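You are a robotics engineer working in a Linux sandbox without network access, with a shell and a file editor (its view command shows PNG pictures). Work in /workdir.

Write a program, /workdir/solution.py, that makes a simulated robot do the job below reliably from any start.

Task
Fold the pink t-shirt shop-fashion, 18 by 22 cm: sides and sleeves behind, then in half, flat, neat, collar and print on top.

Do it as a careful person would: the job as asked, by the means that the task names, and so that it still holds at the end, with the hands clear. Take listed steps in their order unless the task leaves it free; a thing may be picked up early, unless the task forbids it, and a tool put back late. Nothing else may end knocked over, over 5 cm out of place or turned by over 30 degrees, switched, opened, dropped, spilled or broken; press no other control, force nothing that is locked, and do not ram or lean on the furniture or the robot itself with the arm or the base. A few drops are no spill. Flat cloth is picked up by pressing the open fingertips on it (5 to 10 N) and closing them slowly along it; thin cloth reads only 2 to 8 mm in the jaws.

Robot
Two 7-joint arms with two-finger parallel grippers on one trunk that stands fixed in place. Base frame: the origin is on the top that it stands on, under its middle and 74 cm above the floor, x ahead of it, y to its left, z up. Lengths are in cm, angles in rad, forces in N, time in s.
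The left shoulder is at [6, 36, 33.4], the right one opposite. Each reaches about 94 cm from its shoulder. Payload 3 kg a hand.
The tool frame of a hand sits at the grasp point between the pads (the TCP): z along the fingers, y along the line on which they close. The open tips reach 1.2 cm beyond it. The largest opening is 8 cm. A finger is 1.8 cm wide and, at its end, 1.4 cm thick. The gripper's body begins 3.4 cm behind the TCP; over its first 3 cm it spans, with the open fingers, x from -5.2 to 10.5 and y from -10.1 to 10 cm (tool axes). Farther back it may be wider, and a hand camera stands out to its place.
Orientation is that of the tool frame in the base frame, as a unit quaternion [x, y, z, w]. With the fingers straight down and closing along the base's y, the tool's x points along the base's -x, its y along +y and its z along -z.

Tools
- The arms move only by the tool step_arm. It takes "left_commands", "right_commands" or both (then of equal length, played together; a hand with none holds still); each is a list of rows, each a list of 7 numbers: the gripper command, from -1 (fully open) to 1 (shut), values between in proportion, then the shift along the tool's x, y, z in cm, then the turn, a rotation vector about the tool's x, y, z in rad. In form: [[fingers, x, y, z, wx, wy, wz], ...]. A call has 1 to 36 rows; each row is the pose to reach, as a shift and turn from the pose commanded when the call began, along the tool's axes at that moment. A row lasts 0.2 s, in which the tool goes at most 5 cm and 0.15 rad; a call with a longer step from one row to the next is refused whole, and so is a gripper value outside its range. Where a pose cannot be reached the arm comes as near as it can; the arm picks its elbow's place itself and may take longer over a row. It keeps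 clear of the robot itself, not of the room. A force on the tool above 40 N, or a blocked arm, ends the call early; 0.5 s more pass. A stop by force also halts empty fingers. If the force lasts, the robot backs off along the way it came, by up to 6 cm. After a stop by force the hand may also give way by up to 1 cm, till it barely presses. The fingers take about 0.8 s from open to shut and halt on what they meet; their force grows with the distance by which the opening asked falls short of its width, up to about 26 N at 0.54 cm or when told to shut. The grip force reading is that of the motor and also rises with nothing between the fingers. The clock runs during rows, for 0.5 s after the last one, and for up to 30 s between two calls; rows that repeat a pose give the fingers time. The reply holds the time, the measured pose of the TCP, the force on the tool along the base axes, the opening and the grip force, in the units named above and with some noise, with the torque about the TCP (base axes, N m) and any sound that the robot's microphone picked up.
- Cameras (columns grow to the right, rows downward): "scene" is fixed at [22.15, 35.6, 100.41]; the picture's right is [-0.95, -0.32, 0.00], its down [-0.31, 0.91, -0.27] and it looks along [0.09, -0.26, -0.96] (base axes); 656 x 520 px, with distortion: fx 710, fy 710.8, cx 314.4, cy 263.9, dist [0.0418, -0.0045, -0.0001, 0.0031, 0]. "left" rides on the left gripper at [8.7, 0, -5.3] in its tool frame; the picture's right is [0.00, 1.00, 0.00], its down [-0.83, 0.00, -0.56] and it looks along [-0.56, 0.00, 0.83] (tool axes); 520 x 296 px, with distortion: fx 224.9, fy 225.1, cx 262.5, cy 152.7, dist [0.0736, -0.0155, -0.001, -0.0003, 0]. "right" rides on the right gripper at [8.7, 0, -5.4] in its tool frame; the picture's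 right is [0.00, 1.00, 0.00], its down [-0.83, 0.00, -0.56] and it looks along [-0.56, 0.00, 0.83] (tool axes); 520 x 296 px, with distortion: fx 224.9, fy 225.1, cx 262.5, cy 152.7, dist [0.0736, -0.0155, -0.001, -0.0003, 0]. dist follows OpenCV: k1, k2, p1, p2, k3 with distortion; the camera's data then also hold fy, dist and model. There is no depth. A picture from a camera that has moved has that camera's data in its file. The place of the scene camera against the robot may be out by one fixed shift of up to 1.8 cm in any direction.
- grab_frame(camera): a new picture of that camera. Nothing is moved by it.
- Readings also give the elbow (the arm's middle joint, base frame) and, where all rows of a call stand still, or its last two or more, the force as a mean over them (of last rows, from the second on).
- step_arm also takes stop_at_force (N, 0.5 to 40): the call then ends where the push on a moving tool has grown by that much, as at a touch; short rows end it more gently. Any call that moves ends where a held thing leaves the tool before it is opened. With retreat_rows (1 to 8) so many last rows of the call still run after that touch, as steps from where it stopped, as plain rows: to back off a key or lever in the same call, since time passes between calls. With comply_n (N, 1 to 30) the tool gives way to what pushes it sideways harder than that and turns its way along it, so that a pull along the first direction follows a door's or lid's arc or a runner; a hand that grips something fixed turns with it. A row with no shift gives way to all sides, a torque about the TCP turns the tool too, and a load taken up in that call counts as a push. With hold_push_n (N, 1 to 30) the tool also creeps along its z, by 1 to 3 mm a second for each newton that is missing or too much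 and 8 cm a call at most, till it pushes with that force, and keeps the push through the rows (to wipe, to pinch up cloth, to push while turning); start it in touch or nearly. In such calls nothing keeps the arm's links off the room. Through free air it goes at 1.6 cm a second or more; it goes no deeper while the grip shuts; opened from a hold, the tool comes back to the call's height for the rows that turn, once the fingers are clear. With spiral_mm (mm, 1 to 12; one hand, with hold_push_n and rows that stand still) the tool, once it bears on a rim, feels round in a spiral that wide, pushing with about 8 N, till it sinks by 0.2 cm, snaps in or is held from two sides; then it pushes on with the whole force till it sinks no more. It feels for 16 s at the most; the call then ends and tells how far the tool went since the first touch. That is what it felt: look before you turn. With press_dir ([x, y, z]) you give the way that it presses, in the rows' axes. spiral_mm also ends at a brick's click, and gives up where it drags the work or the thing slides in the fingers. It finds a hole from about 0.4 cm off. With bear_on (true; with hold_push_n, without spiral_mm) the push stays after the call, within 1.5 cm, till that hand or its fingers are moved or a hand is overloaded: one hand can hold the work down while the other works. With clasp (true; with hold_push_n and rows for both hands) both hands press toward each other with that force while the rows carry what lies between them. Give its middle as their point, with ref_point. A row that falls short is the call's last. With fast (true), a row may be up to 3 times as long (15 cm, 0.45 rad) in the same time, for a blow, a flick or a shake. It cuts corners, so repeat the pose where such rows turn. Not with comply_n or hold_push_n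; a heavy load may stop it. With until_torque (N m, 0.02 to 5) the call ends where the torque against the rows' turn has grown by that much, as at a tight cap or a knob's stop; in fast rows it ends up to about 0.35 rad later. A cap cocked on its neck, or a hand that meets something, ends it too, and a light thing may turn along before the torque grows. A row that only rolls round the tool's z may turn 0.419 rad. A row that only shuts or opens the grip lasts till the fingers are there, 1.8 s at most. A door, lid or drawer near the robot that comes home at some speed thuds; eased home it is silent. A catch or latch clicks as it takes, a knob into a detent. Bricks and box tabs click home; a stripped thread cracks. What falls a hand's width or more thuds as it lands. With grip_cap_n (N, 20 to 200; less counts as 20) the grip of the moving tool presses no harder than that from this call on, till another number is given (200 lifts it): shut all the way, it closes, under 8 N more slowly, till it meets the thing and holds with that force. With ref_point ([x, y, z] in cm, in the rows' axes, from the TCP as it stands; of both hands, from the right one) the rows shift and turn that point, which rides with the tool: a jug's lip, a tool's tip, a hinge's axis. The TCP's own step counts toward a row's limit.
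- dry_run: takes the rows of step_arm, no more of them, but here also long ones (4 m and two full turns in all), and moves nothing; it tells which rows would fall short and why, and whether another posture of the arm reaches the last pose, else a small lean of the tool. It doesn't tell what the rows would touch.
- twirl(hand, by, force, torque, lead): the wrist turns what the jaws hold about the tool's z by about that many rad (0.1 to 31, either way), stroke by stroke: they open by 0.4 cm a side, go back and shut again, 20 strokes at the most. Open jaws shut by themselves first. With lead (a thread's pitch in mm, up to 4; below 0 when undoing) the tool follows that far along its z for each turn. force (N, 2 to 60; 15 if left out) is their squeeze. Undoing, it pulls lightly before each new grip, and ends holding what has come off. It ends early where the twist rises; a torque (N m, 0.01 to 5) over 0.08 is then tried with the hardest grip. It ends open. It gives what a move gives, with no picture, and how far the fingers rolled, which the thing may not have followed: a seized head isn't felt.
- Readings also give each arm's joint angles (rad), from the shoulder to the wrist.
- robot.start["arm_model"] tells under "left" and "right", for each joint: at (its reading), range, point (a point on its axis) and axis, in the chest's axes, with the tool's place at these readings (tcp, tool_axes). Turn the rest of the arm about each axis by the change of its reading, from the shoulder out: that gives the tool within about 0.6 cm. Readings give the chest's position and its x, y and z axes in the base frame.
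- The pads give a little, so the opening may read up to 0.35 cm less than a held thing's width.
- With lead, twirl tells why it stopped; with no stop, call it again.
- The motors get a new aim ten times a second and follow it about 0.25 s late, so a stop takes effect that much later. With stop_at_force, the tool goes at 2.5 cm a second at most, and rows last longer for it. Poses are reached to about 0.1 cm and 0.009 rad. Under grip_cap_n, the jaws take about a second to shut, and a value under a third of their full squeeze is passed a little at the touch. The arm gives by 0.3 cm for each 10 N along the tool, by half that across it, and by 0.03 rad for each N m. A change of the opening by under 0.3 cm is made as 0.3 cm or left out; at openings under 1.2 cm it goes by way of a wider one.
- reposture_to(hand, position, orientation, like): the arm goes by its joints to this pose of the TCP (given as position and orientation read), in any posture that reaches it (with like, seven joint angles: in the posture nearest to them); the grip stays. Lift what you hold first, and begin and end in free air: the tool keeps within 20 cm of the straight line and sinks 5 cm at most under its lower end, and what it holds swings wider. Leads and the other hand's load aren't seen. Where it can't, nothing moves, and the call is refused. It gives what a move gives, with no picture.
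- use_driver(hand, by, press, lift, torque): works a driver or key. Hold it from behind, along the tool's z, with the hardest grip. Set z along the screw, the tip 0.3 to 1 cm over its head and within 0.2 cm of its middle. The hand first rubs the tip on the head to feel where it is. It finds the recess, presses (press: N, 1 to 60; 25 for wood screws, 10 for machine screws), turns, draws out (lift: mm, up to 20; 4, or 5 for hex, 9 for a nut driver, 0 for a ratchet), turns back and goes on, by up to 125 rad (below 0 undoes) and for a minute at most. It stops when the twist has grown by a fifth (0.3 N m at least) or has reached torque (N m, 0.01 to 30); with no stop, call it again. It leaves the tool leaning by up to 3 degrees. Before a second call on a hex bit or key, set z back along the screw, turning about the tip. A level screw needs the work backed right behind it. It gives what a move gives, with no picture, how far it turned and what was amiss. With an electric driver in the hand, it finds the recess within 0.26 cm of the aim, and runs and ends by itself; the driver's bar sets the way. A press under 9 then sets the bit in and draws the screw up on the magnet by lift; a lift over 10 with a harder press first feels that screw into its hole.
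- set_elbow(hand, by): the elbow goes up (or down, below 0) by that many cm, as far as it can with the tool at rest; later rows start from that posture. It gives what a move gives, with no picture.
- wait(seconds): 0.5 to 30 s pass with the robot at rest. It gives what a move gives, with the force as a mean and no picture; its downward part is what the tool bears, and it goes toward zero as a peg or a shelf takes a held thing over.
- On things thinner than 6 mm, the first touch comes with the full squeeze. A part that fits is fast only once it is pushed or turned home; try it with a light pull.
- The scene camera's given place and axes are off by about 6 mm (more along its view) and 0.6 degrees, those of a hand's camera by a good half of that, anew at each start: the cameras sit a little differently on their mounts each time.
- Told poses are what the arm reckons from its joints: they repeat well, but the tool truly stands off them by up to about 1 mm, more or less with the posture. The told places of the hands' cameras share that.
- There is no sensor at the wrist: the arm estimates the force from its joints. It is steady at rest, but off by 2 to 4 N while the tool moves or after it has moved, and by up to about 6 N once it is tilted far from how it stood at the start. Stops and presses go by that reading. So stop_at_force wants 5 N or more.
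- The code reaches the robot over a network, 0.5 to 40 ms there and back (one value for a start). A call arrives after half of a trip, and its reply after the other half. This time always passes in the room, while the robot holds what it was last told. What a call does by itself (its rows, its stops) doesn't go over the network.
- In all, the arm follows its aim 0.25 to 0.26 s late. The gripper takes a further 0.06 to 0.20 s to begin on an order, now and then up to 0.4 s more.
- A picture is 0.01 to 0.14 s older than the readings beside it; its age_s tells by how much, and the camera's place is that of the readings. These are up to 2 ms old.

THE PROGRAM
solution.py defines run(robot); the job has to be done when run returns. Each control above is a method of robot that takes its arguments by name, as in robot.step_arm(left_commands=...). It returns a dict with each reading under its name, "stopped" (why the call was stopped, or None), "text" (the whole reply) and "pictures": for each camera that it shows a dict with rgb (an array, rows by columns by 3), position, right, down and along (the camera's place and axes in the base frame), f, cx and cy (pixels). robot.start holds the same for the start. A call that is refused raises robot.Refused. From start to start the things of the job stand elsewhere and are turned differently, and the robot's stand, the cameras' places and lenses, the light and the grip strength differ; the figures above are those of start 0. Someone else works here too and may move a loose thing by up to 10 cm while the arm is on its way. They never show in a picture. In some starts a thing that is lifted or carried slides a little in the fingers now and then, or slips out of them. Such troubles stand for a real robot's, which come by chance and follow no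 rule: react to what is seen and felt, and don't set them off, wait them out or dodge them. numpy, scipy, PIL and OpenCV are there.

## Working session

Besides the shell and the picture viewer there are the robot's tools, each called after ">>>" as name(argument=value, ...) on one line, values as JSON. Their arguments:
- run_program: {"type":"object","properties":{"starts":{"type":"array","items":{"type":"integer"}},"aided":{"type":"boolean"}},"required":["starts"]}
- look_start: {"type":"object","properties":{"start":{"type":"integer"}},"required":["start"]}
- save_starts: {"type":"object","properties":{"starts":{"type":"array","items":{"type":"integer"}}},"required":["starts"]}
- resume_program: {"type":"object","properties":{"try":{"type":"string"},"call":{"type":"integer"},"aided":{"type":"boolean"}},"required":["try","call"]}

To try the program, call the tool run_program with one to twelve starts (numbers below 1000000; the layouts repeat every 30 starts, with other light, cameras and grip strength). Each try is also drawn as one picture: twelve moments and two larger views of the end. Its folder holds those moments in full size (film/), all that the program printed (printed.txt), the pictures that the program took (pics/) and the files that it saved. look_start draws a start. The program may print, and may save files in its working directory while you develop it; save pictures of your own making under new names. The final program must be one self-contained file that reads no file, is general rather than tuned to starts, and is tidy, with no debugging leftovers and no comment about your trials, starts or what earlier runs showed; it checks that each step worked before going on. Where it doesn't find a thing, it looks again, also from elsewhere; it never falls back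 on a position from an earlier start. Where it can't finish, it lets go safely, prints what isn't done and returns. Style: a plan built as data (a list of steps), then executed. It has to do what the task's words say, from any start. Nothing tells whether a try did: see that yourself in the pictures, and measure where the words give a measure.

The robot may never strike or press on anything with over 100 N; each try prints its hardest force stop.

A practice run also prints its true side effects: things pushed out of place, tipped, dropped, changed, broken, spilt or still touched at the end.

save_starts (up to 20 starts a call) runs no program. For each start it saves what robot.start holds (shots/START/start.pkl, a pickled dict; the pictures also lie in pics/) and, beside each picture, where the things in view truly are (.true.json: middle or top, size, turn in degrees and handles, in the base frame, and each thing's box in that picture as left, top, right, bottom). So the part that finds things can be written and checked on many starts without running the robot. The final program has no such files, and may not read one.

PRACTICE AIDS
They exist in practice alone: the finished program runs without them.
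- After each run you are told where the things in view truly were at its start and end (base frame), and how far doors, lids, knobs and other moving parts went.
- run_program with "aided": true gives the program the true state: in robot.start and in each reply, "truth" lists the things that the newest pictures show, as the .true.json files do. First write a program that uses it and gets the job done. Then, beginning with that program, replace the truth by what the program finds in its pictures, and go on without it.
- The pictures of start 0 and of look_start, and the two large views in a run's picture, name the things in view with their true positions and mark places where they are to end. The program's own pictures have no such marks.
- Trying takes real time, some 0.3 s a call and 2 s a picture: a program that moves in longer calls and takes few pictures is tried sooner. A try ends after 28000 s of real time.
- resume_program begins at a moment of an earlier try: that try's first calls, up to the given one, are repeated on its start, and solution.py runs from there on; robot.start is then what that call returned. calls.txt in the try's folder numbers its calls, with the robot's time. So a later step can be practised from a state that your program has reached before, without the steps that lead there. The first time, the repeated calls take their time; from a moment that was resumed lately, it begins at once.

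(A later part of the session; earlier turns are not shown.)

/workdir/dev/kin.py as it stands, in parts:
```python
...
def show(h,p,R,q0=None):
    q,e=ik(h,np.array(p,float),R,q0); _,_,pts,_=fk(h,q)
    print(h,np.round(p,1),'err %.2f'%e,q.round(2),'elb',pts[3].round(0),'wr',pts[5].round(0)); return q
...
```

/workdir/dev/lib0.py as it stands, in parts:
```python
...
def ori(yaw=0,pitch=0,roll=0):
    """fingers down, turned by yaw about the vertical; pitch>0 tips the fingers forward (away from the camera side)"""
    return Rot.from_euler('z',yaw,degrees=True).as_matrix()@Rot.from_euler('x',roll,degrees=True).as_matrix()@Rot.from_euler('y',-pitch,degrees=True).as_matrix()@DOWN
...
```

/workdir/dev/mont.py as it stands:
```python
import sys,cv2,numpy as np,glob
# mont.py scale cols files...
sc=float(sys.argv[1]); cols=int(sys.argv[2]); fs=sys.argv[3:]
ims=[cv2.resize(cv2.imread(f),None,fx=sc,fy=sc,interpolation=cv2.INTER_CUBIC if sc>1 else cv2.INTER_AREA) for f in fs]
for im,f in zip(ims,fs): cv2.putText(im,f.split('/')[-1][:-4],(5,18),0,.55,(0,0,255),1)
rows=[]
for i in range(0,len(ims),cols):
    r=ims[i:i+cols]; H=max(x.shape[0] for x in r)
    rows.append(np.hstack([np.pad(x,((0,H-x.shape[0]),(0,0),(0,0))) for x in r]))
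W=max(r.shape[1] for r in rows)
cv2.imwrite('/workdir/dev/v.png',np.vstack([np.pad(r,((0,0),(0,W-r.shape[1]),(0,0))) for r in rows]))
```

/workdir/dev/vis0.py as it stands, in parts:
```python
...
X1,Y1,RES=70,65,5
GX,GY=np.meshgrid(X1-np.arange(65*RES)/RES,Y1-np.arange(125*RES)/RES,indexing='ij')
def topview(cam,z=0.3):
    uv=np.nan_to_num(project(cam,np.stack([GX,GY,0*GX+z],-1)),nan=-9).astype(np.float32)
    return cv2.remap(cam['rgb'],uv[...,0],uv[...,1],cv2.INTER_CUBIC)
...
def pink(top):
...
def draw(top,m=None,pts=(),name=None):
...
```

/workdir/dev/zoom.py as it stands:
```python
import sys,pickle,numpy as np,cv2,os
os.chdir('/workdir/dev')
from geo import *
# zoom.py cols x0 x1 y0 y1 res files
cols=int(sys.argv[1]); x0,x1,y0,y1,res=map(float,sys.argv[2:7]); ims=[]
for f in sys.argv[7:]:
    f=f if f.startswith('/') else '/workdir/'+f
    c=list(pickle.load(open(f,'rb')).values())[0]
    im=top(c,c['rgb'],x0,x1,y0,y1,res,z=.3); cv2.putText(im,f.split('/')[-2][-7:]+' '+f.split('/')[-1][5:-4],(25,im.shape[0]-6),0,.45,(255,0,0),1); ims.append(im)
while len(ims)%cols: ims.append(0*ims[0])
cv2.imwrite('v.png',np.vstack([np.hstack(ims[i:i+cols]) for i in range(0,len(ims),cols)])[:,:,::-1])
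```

View /workdir/dev/v.png

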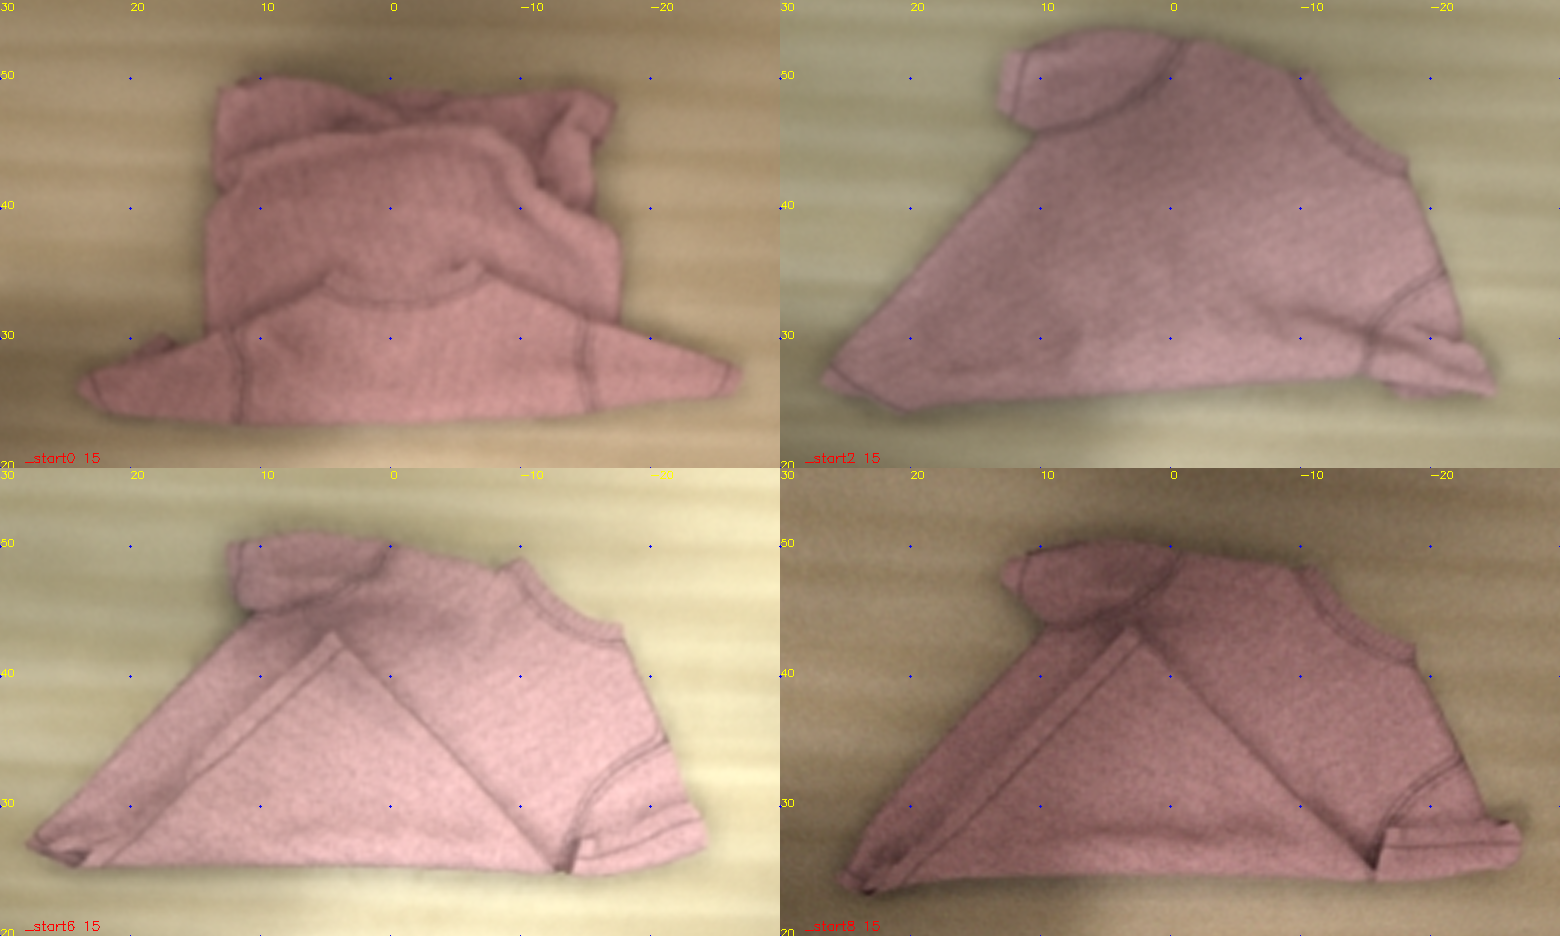

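```bash
cd /workdir/dev
mkdir -p src; cat > src/a_head.py <<'E'
"""Spread out a crumpled pink t-shirt and fold it shop-fashion with two arms.

Lengths are in cm and angles in degrees unless a name says otherwise.
"""
from dataclasses import dataclass

import cv2
import numpy as np
from scipy.spatial import cKDTree
from scipy.spatial.transform import Rotation

HANDS = ("left", "right")
SIDE = {"left": 1, "right": -1}
OTHER = {"left": "right", "right": "left"}
BASE = {"left": np.array([6.0, 36.0]), "right": np.array([6.0, -36.0])}
CAMERA_IN_TOOL = np.array([8.7, 0.0, -5.3])
CAMERA_LEAN = 34.2
OPEN, SHUT = 8.0, 0.0

FOLDED_WIDTH = 18.0


class Trouble(Exception):
    """A step did not work out; the shirt has to be looked at anew."""


def unit(v):
    return np.asarray(v, float) / (np.linalg.norm(v) + 1e-9)


def heading(v):
    return np.degrees(np.arctan2(v[1], v[0]))

E
cat > src/c_shape.py <<'E'

# ---------------------------------------------------------------- the shirt's outline

# The flat shirt: u runs across it from the middle, v down from the top of the collar.
MARKS = {"neck": (5.4, 0.0), "seam": (13.5, 4.2), "tip": (24.0, 8.4), "cuff": (20.0, 17.0),
         "pit": (15.3, 15.5), "hem": (15.0, 43.0)}
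HALF_OUTLINE = np.array([(2.8, 1.9), MARKS["neck"], (6.5, 1.2), MARKS["seam"], MARKS["tip"],
                         MARKS["cuff"], MARKS["pit"], MARKS["hem"]])
OUTLINE = np.vstack([[(0.0, 2.3)], HALF_OUTLINE, HALF_OUTLINE[::-1] * (-1, 1)])


def mark(name, side):
    return np.array(MARKS[name]) * (side, 1)


def folded_over(points, folds):
    """Where points of the flat shirt lie after the folds.

    A fold is a point and a normal; what lies on the normal's side is turned over.
    """
    points = np.array(points, float)
    for at, normal in folds:
        beyond = np.maximum((points - at) @ normal, 0)
        points = points - 2 * beyond[..., None] * normal
    return points


def fold_through(a, b, towards):
    normal = unit([b[1] - a[1], a[0] - b[0]])
    return np.array(a, float), normal * np.sign((np.array(towards) - a) @ normal)


def side_fold(side):
    return np.array([side * FOLDED_WIDTH / 2, 0.0]), np.array([side, 0.0])


def rim_of(mask, per_cm, step=1.0):
    """Evenly spaced points and outward normals round the largest patch of a mask."""
    contours = cv2.findContours(mask.astype(np.uint8), cv2.RETR_EXTERNAL, cv2.CHAIN_APPROX_NONE)[0]
    ring = max(contours, key=cv2.contourArea)[:, 0, ::-1] / per_cm
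    ring = sum(np.roll(ring, k, 0) for k in (-1, 0, 1)) / 3
    ring = np.vstack([ring, ring[:1]])
    run = np.r_[0, np.cumsum(np.linalg.norm(np.diff(ring, axis=0), axis=1))]
    at = np.linspace(0, run[-1], max(int(run[-1] / step), 8), endpoint=False)
    points = np.stack([np.interp(at, run, ring[:, k]) for k in (0, 1)], 1)
    along = np.roll(points, -1, 0) - np.roll(points, 1, 0)
    along /= np.linalg.norm(along, axis=1, keepdims=True) + 1e-9
    normals = along[:, ::-1] * (1, -1)
    return points, normals * np.sign(np.sum((points - points.mean(0)) * normals))


class Shape:
    """The shirt's outline with some folds in it."""

    PER_CM = 5

    def __init__(self, name, folds=(), sides=()):
        self.name, self.folds, self.sides = name, folds, sides
        origin, size = np.array([-50.0, -30.0]), (100 * self.PER_CM,) * 2
        flat, mask = np.zeros(size, np.uint8), np.zeros(size, np.uint8)
        cv2.fillPoly(flat, [np.round((OUTLINE - origin) * self.PER_CM)[:, ::-1].astype(np.int32)], 1)
        cloth = folded_over(np.argwhere(flat) / self.PER_CM + origin, folds)
        mask[tuple(np.round((cloth - origin) * self.PER_CM).astype(int).T)] = 1
        mask = cv2.morphologyEx(mask, cv2.MORPH_CLOSE, np.ones((3, 3), np.uint8))
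        self.rim, self.normals = rim_of(mask, self.PER_CM)
        self.rim += origin
        self.middle = np.argwhere(mask).mean(0) / self.PER_CM + origin
        self.area = mask.sum() / self.PER_CM ** 2


def spread_shapes():
    """Outlines in which a whole side of the shirt, sleeve and hem corner, lies open."""
    shapes = [Shape("flat", (), (1, -1)),
              Shape("yoke over", [fold_through(mark("tip", 1), mark("tip", -1), (0, 0))], (1, -1))]
    for s in (1, -1):
        shapes.append(Shape("one side folded", [side_fold(-s)], (s,)))
        for held in (mark("tip", -s), (mark("tip", -s) + mark("cuff", -s)) / 2, mark("seam", -s)):
            shapes.append(Shape("diagonal", [fold_through(held, mark("hem", s) + (0, 1), mark("hem", -s))], (s,)))
    return shapes


def pair_up(a, a_normals, b, b_normals):
    """Index pairs of nearest points of like direction, from both outlines."""
    fa, fb = np.c_[a, 1.5 * a_normals], np.c_[b, 1.5 * b_normals]
    return (np.r_[np.arange(len(a)), cKDTree(fa).query(fb)[1]],
            np.r_[cKDTree(fb).query(fa)[1], np.arange(len(b))])


def turn_matrix(rad):
    return np.array([[np.cos(rad), -np.sin(rad)], [np.sin(rad), np.cos(rad)]])


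class Fit:
    """A shape laid on the outline seen: rigidly at first, then bent a little."""

    def __init__(self, shape, rim, normals, middle):
        self.shape = shape
        starts = [turn_matrix(a) for a in np.radians(np.arange(0, 360, 20))]
        tries = [self.settle(t, middle - t @ shape.middle, rim[::2], normals[::2], 2, 4) for t in starts]
        tries = [self.settle(t, s, rim, normals, 1, 12) for _, t, s in sorted(tries, key=lambda t: t[0])[:2]]
        self.error, self.turn, self.shift = min(tries, key=lambda t: t[0])
        self.weights = np.zeros_like(shape.rim)
        kernel = self.kernel(shape.rim)
        rigid = shape.rim @ self.turn.T + self.shift
        for stiffness in (30, 10, 5, 3, 2, 1, 1):
            i, j = pair_up(rigid + kernel @ self.weights, shape.normals @ self.turn.T, rim, normals)
            count, pull = np.bincount(i).astype(float), np.zeros_like(rigid)
            np.add.at(pull, i, rim[j] - rigid[i])
            self.weights = np.linalg.solve(count[:, None] * kernel + stiffness * np.eye(len(rigid)), pull)

    def settle(self, turn, shift, rim, normals, skip, rounds):
        own, own_normals = self.shape.rim[::skip], self.shape.normals[::skip]
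        for _ in range(rounds):
            i, j = pair_up(own @ turn.T + shift, own_normals @ turn.T, rim, normals)
            a, b = own[i], rim[j]
            gap = np.linalg.norm(a @ turn.T + shift - b, axis=1)
            w = 1 / np.maximum(gap, 1.0)
            ma, mb = w @ a / w.sum(), w @ b / w.sum()
            cov = (w[:, None] * (a - ma)).T @ (b - mb)
            turn = turn_matrix(np.arctan2(cov[0, 1] - cov[1, 0], np.trace(cov)))
            shift = mb - turn @ ma
        return np.sqrt(np.mean(gap ** 2)), turn, shift

    def kernel(self, points):
        return np.exp(-np.sum((points[:, None] - self.shape.rim) ** 2, -1) / (2 * 7.0 ** 2))

    def place(self, point):
        """Where on the table a point of the flat shirt lies."""
        p = folded_over([point], self.shape.folds)
        return (p @ self.turn.T + self.shift + self.kernel(p) @ self.weights)[0]

E
cat > tf.py <<'E'
import os,glob,pickle,time; os.chdir('/workdir/dev')
exec(open('lib0.py').read()); exec(open('vis0.py').read())
exec(open('src/a_head.py').read()); exec(open('src/c_shape.py').read())
t=time.time(); S=spread_shapes(); print(time.time()-t,[(s.name,round(s.area)) for s in S]); ims=[]
for f in sorted(glob.glob('../runs/008_*/snap_15.pkl'))+sorted(glob.glob('../runs/007_*/snap_04.pkl')):
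    c=pickle.load(open(f,'rb'))['left']; top=topview(c); m=pink(top)
    rim,nr=rim_of(m,RES); rim=np.array([X1,Y1])-rim; nr=-nr
    t=time.time(); F=sorted([Fit(s,rim,nr,np.array([GX[m].mean(),GY[m].mean()])) for s in S],key=lambda f:f.error)
    print(f[8:20],round(m.sum()/25),[(x.shape.name[:4],x.shape.sides,round(x.error,2)) for x in F[:4]],round(time.time()-t,1))
    b=F[0]; im=draw(top,None,[b.place(mark(k,s)) for k in('tip','hem') for s in b.shape.sides])
    for p in b.shape.rim@b.turn.T+b.shift: cv2.circle(im,(int((Y1-p[1])*RES),int((X1-p[0])*RES)),1,(0,255,0),-1)
    ims.append(im[30:280,130:490])
while len(ims)%5: ims.append(0*ims[0])
cv2.imwrite('v.png',np.vstack([np.hstack(ims[i:i+5]) for i in range(0,len(ims),5)])[:,:,::-1])
E
python3 tf.py; python3 -c "
from kin import *
for h,s in (('left',1),('right',-1)):
  for x in (30,40,50):
    for z in (20,40):
      show(h,[x,0,z],ori(-90*s,95))
  show(h,[40,-3*s,76],ori(-60*s,45))
  show(h,[19.5,21*s,4],ori(0,-30)); show(h,[18,17*s,45],ori(0,-30));show(h,[56,20*s,45],ori(0,20));show(h,[55,20*s,3],ori(0,10))
"
```

```text
0.0651402473449707 [('flat', 1387), ('yoke over', 1173), ('one side folded', 1073), ('diagonal', 980), ('diagonal', 1025), ('diagonal', 853), ('one side folded', 1073), ('diagonal', 980), ('diagonal', 1025), ('diagonal', 853)]
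008_start0/s 891 [('diag', (1,), np.float64(2.04)), ('diag', (1,), np.float64(2.16)), ('diag', (-1,), np.float64(2.27)), ('diag', (-1,), np.float64(2.37))] 0.2
008_start1/s 923 [('diag', (1,), np.float64(1.58)), ('diag', (-1,), np.float64(1.81)), ('diag', (1,), np.float64(2.21)), ('diag', (1,), np.float64(2.35))] 0.2
008_start12/ 1004 [('diag', (1,), np.float64(1.55)), ('diag', (1,), np.float64(1.62)), ('diag', (1,), np.float64(1.8)), ('diag', (-1,), np.float64(1.93))] 0.2
008_start14/ 599 [('diag', (1,), np.float64(2.59)), ('diag', (-1,), np.float64(2.79)), ('diag', (1,), np.float64(4.05)), ('diag', (-1,), np.float64(4.23))] 0.2
008_start2/s 977 [('diag', (1,), np.float64(1.12)), ('diag', (1,), np.float64(1.26)), ('diag', (1,), np.float64(1.78)), ('diag', (-1,), np.float64(1.97))] 0.2
008_start27/ 874 [('diag', (1,), np.float64(1.51)), ('diag', (-1,), np.float64(1.89)), ('diag', (1,), np.float64(2.26)), ('diag', (1,), np.float64(2.48))] 0.2
008_start4/s 413 [('diag', (-1,), np.float64(4.77)), ('diag', (1,), np.float64(4.87)), ('diag', (1,), np.float64(5.87)), ('diag', (-1,), np.float64(5.95))] 0.2
008_start5/s 480 [('diag', (-1,), np.float64(4.49)), ('diag', (1,), np.float64(4.61)), ('diag', (1,), np.float64(5.28)), ('diag', (-1,), np.float64(5.38))] 0.2
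008_start6/s 934 [('diag', (1,), np.float64(1.45)), ('diag', (1,), np.float64(1.77)), ('diag', (-1,), np.float64(1.78)), ('diag', (1,), np.float64(1.95))] 0.2
008_start8/s 936 [('diag', (1,), np.float64(1.49)), ('diag', (1,), np.float64(1.54)), ('diag', (1,), np.float64(1.71)), ('diag', (-1,), np.float64(1.76))] 0.2
007_start2/s 456 [('diag', (1,), np.float64(4.35)), ('diag', (-1,), np.float64(4.4)), ('diag', (1,), np.float64(5.79)), ('diag', (-1,), np.float64(5.82))] 0.2
007_start3/s 878 [('diag', (1,), np.float64(1.7)), ('diag', (-1,), np.float64(1.87)), ('diag', (1,), np.float64(2.52)), ('diag', (1,), np.float64(2.64))] 0.3
007_start6/s 897 [('diag', (-1,), np.float64(1.55)), ('diag', (1,), np.float64(1.71)), ('diag', (1,), np.float64(1.91)), ('diag', (1,), np.float64(2.08))] 0.2
007_start9/s 422 [('diag', (1,), np.float64(4.85)), ('diag', (-1,), np.float64(5.09)), ('one ', (1,), np.float64(6.22)), ('diag', (-1,), np.float64(6.37))] 0.2
left [30  0 20] err 0.01 [ 0.84  0.15 -0.26  2.84  2.16  1.6  -2.99] elb [16. 28. 63.] wr [29. 21. 27.]
left [30  0 40] err 0.00 [ 1.04 -0.61 -0.34  2.86  2.08  0.98 -2.54] elb [ 2. 48. 64.] wr [25. 21. 45.]
left [40  0 20] err 0.01 [ 0.75  0.3  -0.31  2.59  2.05  1.62 -2.86] elb [20. 26. 61.] wr [38. 21. 27.]
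left [40  0 40] err 0.00 [ 0.6  -0.29 -0.11  2.64  1.97  1.27 -2.44] elb [ 5. 37. 66.] wr [34. 21. 45.]
left [50  0 20] err 0.00 [ 0.34  0.44 -0.    2.31  1.92  1.52 -2.77] elb [26. 29. 59.] wr [47. 21. 26.]
left [50  0 40] err 0.00 [ 0.37 -0.03 -0.    2.36  1.9   1.37 -2.39] elb [13. 33. 65.] wr [44. 21. 45.]
left [40 -3 76] err 0.00 [ 0.8  -0.36 -0.    1.65  0.2   1.1  -0.27] elb [ 4. 38. 66.] wr [28. 14. 85.]
left [19.5 21.   4. ] err 0.00 [ 0.72  0.09 -0.    2.99  0.66  0.57  0.08] elb [14. 29. 64.] wr [22. 22. 26.]
left [18 17 45] err 0.00 [ 0.67 -0.83 -0.    2.47  0.34  1.9   0.72] elb [-8. 47. 61.] wr [23. 23. 66.]
left [56 20 45] err 0.00 [ 0.34 -0.3   0.    2.2  -0.14  0.92  0.41] elb [ 5. 37. 66.] wr [41. 23. 62.]
left [55 20  3] err 0.00 [ 0.26  0.5  -0.    2.38 -0.46  0.1   0.71] elb [28. 30. 57.] wr [45. 26. 22.]
right [30  0 20] err 0.01 [ 0.83  0.15 -0.25  2.84  2.17  1.6  -2.99] elb [ 16. -28.  63.] wr [ 29. -21.  27.]
right [30  0 40] err 0.00 [ 1.04 -0.61 -0.34  2.86  2.08  0.98 -2.54] elb [  2. -48.  64.] wr [ 25. -21.  45.]
right [40  0 20] err 0.01 [ 0.75  0.3  -0.31  2.59  2.05  1.62 -2.86] elb [ 20. -26.  61.] wr [ 38. -21.  27.]
right [40  0 40] err 0.00 [ 0.64 -0.29 -0.15  2.64  1.97  1.26 -2.45] elb [  6. -38.  66.] wr [ 34. -21.  45.]
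right [50  0 20] err 0.00 [ 0.35  0.44 -0.    2.31  1.92  1.52 -2.77] elb [ 26. -29.  59.] wr [ 47. -21.  26.]
right [50  0 40] err 0.00 [ 0.37 -0.03 -0.    2.36  1.9   1.37 -2.39] elb [ 13. -33.  65.] wr [ 44. -21.  45.]
right [40  3 76] err 0.00 [ 0.8  -0.36 -0.    1.64  0.2   1.1  -0.27] elb [  4. -38.  66.] wr [ 28. -14.  85.]
right [ 19.5 -21.    4. ] err 0.00 [ 0.72  0.09 -0.    2.99  0.66  0.57  0.08] elb [ 14. -29.  64.] wr [ 22. -22.  26.]
right [ 18 -17  45] err 0.00 [ 0.67 -0.83 -0.    2.47  0.34  1.9   0.72] elb [ -8. -47.  61.] wr [ 23. -23.  66.]
right [ 56 -20  45] err 0.00 [ 0.34 -0.3   0.    2.2  -0.14  0.92  0.41] elb [  5. -37.  66.] wr [ 41. -23.  62.]
right [ 55 -20   3] err 0.00 [ 0.26  0.5  -0.    2.38 -0.46  0.1   0.71] elb [ 28. -30.  57.] wr [ 45. -26.  22.]
```

View /workdir/dev/v.png

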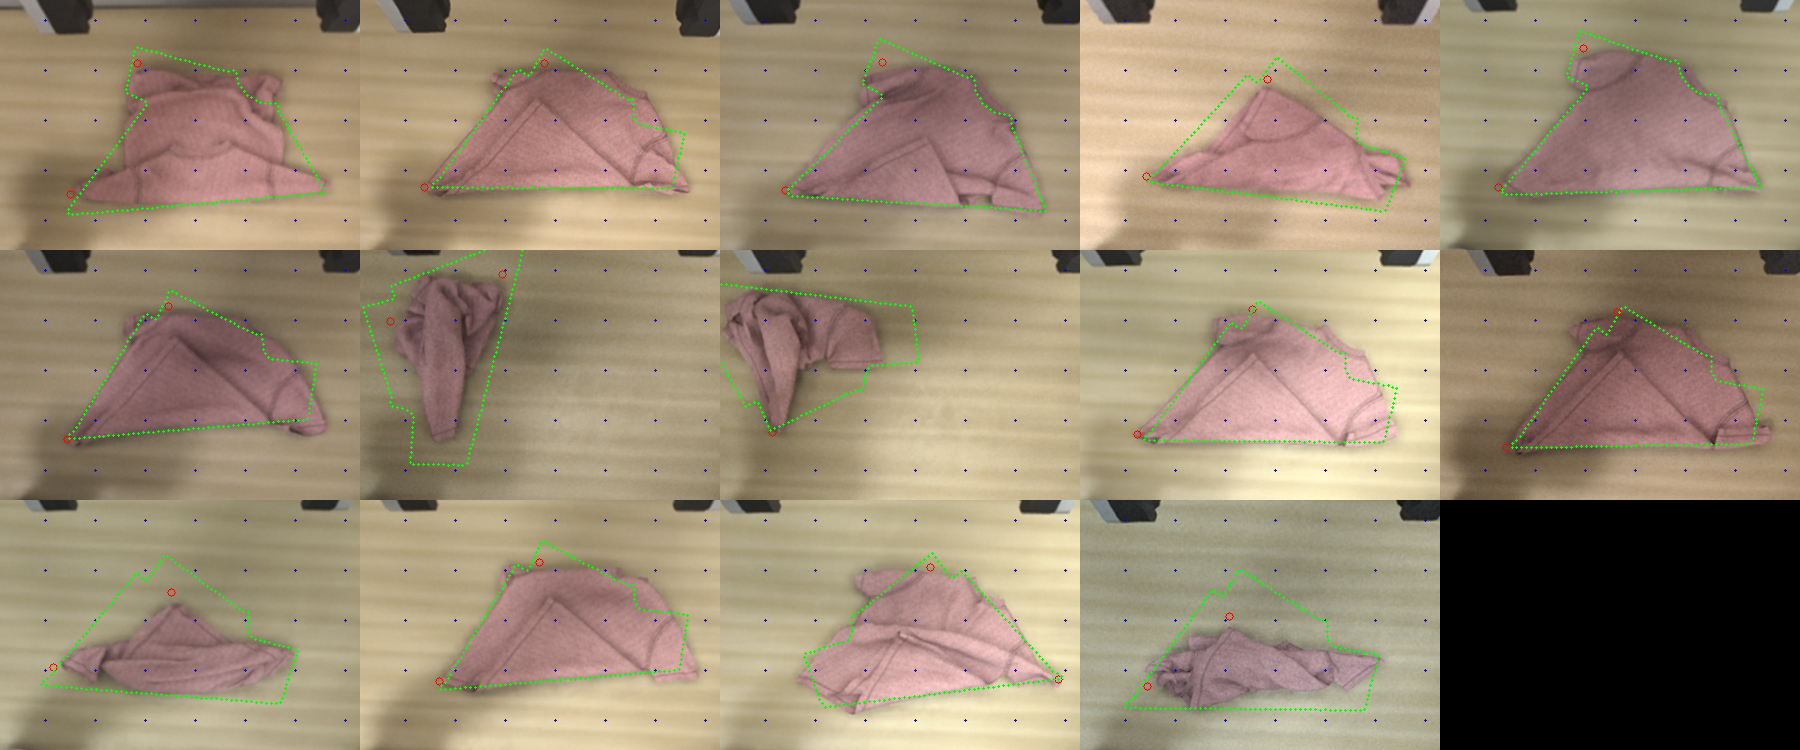

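```bash
cd /workdir; ls; ls dev src runs; cat dev/lib0.py
```

```text
dev
pics
runs
shots
solution.py
start0
dev:
e.py
geo.py
kin.py
lib0.py
log.txt
mk.sh
mont.py
s2.py
s3.py
sheet.py
sheet0.png
sheet12.png
sheet18.png
sheet24.png
sheet6.png
src
sv.py
tf.py
v.png
vis0.py
zoom.py

runs:
002_start1
004_start0
005_start0
006_start0
007_start2
007_start3
007_start6
007_start9
008_start0
008_start1
008_start12
008_start14
008_start2
008_start27
008_start3
008_start4
008_start5
008_start6
008_start7
008_start8
import numpy as np, cv2, time, pickle
from scipy.spatial.transform import Rotation as Rot, Slerp
DOWN=np.diag([-1.,1.,-1.])
def ori(yaw=0,pitch=0,roll=0):
    """fingers down, turned by yaw about the vertical; pitch>0 tips the fingers forward (away from the camera side)"""
    return Rot.from_euler('z',yaw,degrees=True).as_matrix()@Rot.from_euler('x',roll,degrees=True).as_matrix()@Rot.from_euler('y',-pitch,degrees=True).as_matrix()@DOWN
def g_of(cm): return float(np.clip(1-cm/4,-1,1))
LOG=open('log.txt','a',buffering=1)
def log(*a): print(*a,file=LOG)
class Bot:
    def __init__(s,robot):
        s.r=robot; s.last=robot.start; s.n=0; s.t0=time.time()
        s.g={h:(g_of(s.last[h+'_opening']) if s.last[h+'_opening']>1.2 else 1.) for h in('left','right')}
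    def pose(s,h):
        return np.array(s.last[h+'_position'],float),Rot.from_quat(s.last[h+'_orientation']).as_matrix()
    def log(s,tag=''):
        l=s.last
        log(f"[{tag}] t={l['time_s']} real={time.time()-s.t0:.0f} stop={str(l['stopped'])[:45]} {'REACH' if 'out of reach' in l['text'] else ''}",*[f"| {h[0]} {l[h+'_position']} F{l[h+'_force']} o{l[h+'_opening']} g{l[h+'_grasp_force']}" for h in('left','right')])
    def play(s,tr,**kw):
        n=len(next(iter(tr.values())))
        for i in range(0,n,36):
            a={}
            for h,t in tr.items():
                p0,R0=s.pose(h)
                a[h+'_commands']=[[float(g),*map(float,R0.T@(p-p0)),*map(float,Rot.from_matrix(R0.T@R).as_rotvec())] for p,R,g in t[i:i+36]]
                s.g[h]=t[i:i+36][-1][2]
            s.last=s.r.step_arm(**a,**kw)
            if s.last['stopped']: break
        return s.last
    def traj(s,ways,v=4.5,w=.13):
        """ways: list of dict hand->(p,R,g) (None keeps)"""
        hs=sorted({h for w_ in ways for h in w_ if h in('left','right')})
        cur={h:(*s.pose(h),s.g[h]) for h in hs}; tr={h:[] for h in hs}
        for w_ in ways:
            nx={}
            for h in hs:
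                t=tuple(w_.get(h,()))+(None,)*3
                nx[h]=tuple(cur[h][i] if t[i] is None else (np.array(t[i],float) if i<2 else t[i]) for i in range(3))
            n=max([w_.get('n',1)]+[int(np.ceil(max(np.linalg.norm(nx[h][0]-cur[h][0])/w_.get('v',v),Rot.from_matrix(cur[h][1].T@nx[h][1]).magnitude()/w_.get('w',w)))) for h in hs])
            for h in hs:
                rv=Rot.from_matrix(cur[h][1].T@nx[h][1]).as_rotvec()
                for k in range(1,n+1):
                    f=k/n
                    tr[h].append((cur[h][0]+f*(nx[h][0]-cur[h][0]),cur[h][1]@Rot.from_rotvec(f*rv).as_matrix(),cur[h][2]+f*(nx[h][2]-cur[h][2])))
            cur=nx
        return tr
    def go(s,*ways,v=4.5,w=.13,tag='go',**kw):
        s.play(s.traj(ways,v,w),**kw); s.log(tag); return s.last
    def snap(s,*cams,name=''):
        out={}
        for c in cams:
            r=s.r.grab_frame(camera=c); out[c]=r['pictures'][c]
            if 'truth' in r and c==cams[0]: s.truth=([t for t in r['truth'] if 'shirt' in t['name']]+[None])[0]; log('truth',[(t['own_corners'],t['neck'],t['lies_open'],t['top_z']) for t in r['truth'] if 'shirt' in t['name']])
        pickle.dump(out,open(f'snap_{s.n:02d}{name}.pkl','wb')); s.n+=1
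        return out
    def lookpose(s,cam,yaw=0,tilt=0):
        R=ori(yaw,tilt-34.2)
        return np.array(cam,float)-R@np.array([8.7,0,-5.3]),R
    def pinch(s,pts,op=4.,push=7,z0=4,n=5):
        """pts: hand->(xy,R)"""
        s.go({h:([*xy[:2],z0],R,g_of(op)) for h,(xy,R) in pts.items()},tag='above')
        for h,(xy,R) in pts.items():
            s.go({h:([*xy[:2],0.5],R),'v':4.5},stop_at_force=6,tag='touch')
        s.go({**{h:(None,None,None) for h in pts},'n':1},{**{h:(None,None,1.) for h in pts},'n':n},{**{h:(None,None,1.) for h in pts},'n':1},hold_push_n=push,tag='shut')
    def sidelook(s,cam,target,up=(0,0,1)):
        a=np.array(target,float)-cam; a/=np.linalg.norm(a)
        r=np.cross(a,up); r/=np.linalg.norm(r); d=np.cross(a,r)
        R=np.array([r,d,a]).T@np.array([[0,1,0],[-.8265,0,-.5629],[-.5629,0,.8265]])
        return np.array(cam,float)-R@np.array([8.7,0,-5.3]),Rls: cannot access 'src': No such file or directory
```

```bash
cd /workdir; cat dev/vis0.py; cat dev/e.py; cat dev/mk.sh
```

```text
def project(cam,P):
    P=np.asarray(P,float)-np.asarray(cam['position'])
    z=P@np.asarray(cam['along']); z=np.where(z>1e-3,z,np.nan)
    x=P@np.asarray(cam['right'])/z; y=P@np.asarray(cam['down'])/z
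    k1,k2,p1,p2,k3=cam.get('dist',[0]*5)
    r=x*x+y*y; r=np.where(r<3,r,np.nan)
    s=1+k1*r+k2*r*r+k3*r**3
    u=x*s+2*p1*x*y+p2*(r+2*x*x); v=y*s+p1*(r+2*y*y)+2*p2*x*y
    return np.stack([cam['f']*u+cam['cx'],cam.get('fy',cam['f'])*v+cam['cy']],-1)
X1,Y1,RES=70,65,5
GX,GY=np.meshgrid(X1-np.arange(65*RES)/RES,Y1-np.arange(125*RES)/RES,indexing='ij')
def topview(cam,z=0.3):
    uv=np.nan_to_num(project(cam,np.stack([GX,GY,0*GX+z],-1)),nan=-9).astype(np.float32)
    return cv2.remap(cam['rgb'],uv[...,0],uv[...,1],cv2.INTER_CUBIC)
def chroma(im):
    im=cv2.GaussianBlur(im.astype(np.float32),(0,0),1.0)+4
    return np.log(im[...,0]/im[...,1]),np.log(im[...,1]/im[...,2])
def pink(top):
    a,b=chroma(top); ok=(top.min(2)>40)&(GX>15)&(GX<58)&(abs(GY)<45)
    t=ok&(b>np.percentile(b[ok],50)-.02)
    a=a-np.median(a[t]); b=b-np.median(b[t])
    m=((a>.06)&(b<-.08)&(a-b>.19)&(top.max(2)>25)).astype(np.uint8)
    m=cv2.morphologyEx(m,cv2.MORPH_OPEN,np.ones((3,3),np.uint8))
    m=cv2.morphologyEx(m,cv2.MORPH_CLOSE,np.ones((5,5),np.uint8))
    n,l,st,_=cv2.connectedComponentsWithStats(m)
    if n<2: return m>0
    return l==1+np.argmax(st[1:,4])
def draw(top,m=None,pts=(),name=None):
    im=top.copy()
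    for x in range(10,71,10):
        r=int((X1-x)*RES); cv2.putText(im,str(x),(0,r),0,.35,(255,255,0),1)
        for y in range(-60,61,10): cv2.circle(im,(int((Y1-y)*RES),r),1,(0,0,255),-1)
    for y in range(-60,61,10): cv2.putText(im,str(y),(int((Y1-y)*RES)-6,10),0,.35,(255,255,0),1)
    if m is not None:
        cv2.drawContours(im,cv2.findContours(m.astype(np.uint8),cv2.RETR_LIST,cv2.CHAIN_APPROX_NONE)[0],-1,(0,255,0),1)
    for p in pts: cv2.circle(im,(int((Y1-p[1])*RES),int((X1-p[0])*RES)),4,(255,0,0),1)
    if name: cv2.imwrite(name,im[:,:,::-1])
    return im
def view(b,h,cam=(34,0,55),yaw=0,tilt=10,name='v'):
    b.go({h:(*b.lookpose(cam,yaw,tilt),-1.)},tag='look')
    c=b.snap(h)[h]; top=topview(c); m=pink(top)
    draw(top,m,name=f'top_{b.n:02d}{name}.png')
    return np.stack([GX[m],GY[m]],1)
def tip(P,d,inset=2.):
    s=P@d; q=P[s>s.max()-inset*1.5]; e=P[np.argmax(s)]
    q=q[np.linalg.norm(q-e,axis=1)<inset*2]
    return q.mean(0)
REF={}
def tableref(h,cam):
    top=topview(cam); a,b=chroma(top); ok=(top.min(2)>40)&(GX>18)&(GX<55)&(abs(GY)<42)
    t=ok&(b>np.percentile(b[ok],50)-.02); REF[h]=(np.median(a[t]),np.median(b[t]))
def pinkmask(h,rgb):
    a,b=chroma(rgb); a-=REF[h][0]; b-=REF[h][1]
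    return (a>.08)&(b<-.06)&(a-b>.24)&(rgb.max(2)>25)
def rays(cam,uv):
    K=np.array([[cam['f'],0,cam['cx']],[0,cam['fy'],cam['cy']],[0,0,1]])
    n=cv2.undistortPoints(np.asarray(uv,np.float64).reshape(-1,1,2),K,np.array(cam['dist'],float)).reshape(-1,2)
    return n[:,:1]*cam['right']+n[:,1:]*cam['down']+cam['along']
def lowest(h,cam,hold):
    m=cv2.morphologyEx(pinkmask(h,cam['rgb']).astype(np.uint8),cv2.MORPH_OPEN,np.ones((3,3),np.uint8))
    n,l,st,_=cv2.connectedComponentsWithStats(m)
    if n<2: return None
    v,u=np.nonzero(l==1+np.argmax(st[1:,4])); d=rays(cam,np.c_[u,v])
    d/=np.linalg.norm(d[:,:2],axis=1)[:,None]
    k=d[:,2]<d[:,2].min()+.03; e=d[np.argmin(d[:,2])]; k&=np.linalg.norm(d-e,axis=1)<.1
    return cam['position'],np.r_[d[k,:2].mean(0),e[2]]
def meet(rs):
    A=np.zeros((3,3)); y=np.zeros(3)
    for o,d in rs:
        d=d/np.linalg.norm(d); M=np.eye(3)-np.outer(d,d); A+=M; y+=M@o
    return np.linalg.solve(A,y)
SG={'left':1,'right':-1}; OT={'left':'right','right':'left'}
def hangpose(h): return np.array([40,-3.*SG[h],70]),ori(-60*SG[h],30)
def airgrasp(b,h):
    s=SG[h]; hold=b.pose(OT[h])[0]; rs=[]; R=ori(-90*s,56)
    for x in (47,35):
        c=np.array([x,hold[1]+s*25,25]); b.go({h:(c-R@[8.7,0,-5.3],R,-1.)},tag='side')
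        rs.append(lowest(h,b.snap(h,name='side')[h],hold))
    p=meet(rs); log('tip',p.round(1),rs); R=ori(-90*s,68); a=R[:,2]
    g=p+[0,0,1.8]
    b.go({h:(g-a*8,R,-1.)},tag='near'); b.snap(h,name='near')
    b.go({h:(g+a*.5,R,-1.),'v':3},{h:(None,None,1.)},{h:(None,None,1.),'n':2},tag='airshut'); b.snap(h,name='shut')
    return hold[2]-g[2]
def run(robot):
    b=Bot(robot)
    b.go({'right':b.lookpose((32,-30,45),0,10),'left':b.lookpose((32,28,48),0,10)})
    tableref('right',b.snap('right')['right']); c=b.snap('left')['left']; tableref('left',c)
    m=pink(topview(c)); P=np.c_[GX[m],GY[m]]
    p=P.mean(0)+np.array([3,0]); az=np.degrees(np.arctan2(p[1]-36,p[0]-6))
    R=ori(az,-20)
    b.go({'left':([*p,14],R,g_of(4)),'right':([42,-30,30],ori(-90*-1,40))})
    b.pinch({'left':(p,R)},op=4,z0=7)
    b.go({'left':([38,18,35],ori(-30))},{'left':hangpose('left')})
    h='right'
    for i in range(3):
        s=SG[h]; o=OT[h]
        L=airgrasp(b,h); log('L',L)
        if i==2: break
        b.go({h:([40,s*14,52],ori(-80*s,40)),o:([40,-s*14,62],ori(80*s,30))})
        b.go({o:(None,None,-1.)},{o:([42,-s*26,60],ori(90*s,40)),h:([40,s*8,68],ori(-60*s,30))},{o:([44,-s*26,35],ori(90*s,56)),h:hangpose(h)})
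        h=o
    w=L/2-1.5
    b.go({k:([48,SG[k]*(w-3),42],ori(-90*SG[k],20)) for k in SG})
    b.go({**{k:([48,SG[k]*(w+4),42],ori(-90*SG[k],20)) for k in SG},'v':.7},stop_at_force=5,tag='stretch')
    w=(b.pose('left')[0][1]-b.pose('right')[0][1])/2-.5
    b.snap('left','right',name='two')
    b.go({k:([48,SG[k]*w,28],ori(-90*SG[k],10)) for k in SG},{k:([28,SG[k]*w,3],ori(-70*SG[k],-20)) for k in SG})
    b.go({k:(None,None,g_of(4)) for k in SG},{k:([30,SG[k]*(w+2),16],None) for k in SG},{'right':([35,-45,40],ori()),'left':b.lookpose((32,0,55),0,10)})
    view(b,'left',(32,0,55))
    print(L,2*w,b.truth['own_corners'],b.truth['lies_open'])
cat /workdir/dev/lib0.py /workdir/dev/vis0.py /workdir/dev/e.py > /workdir/solution.py
```

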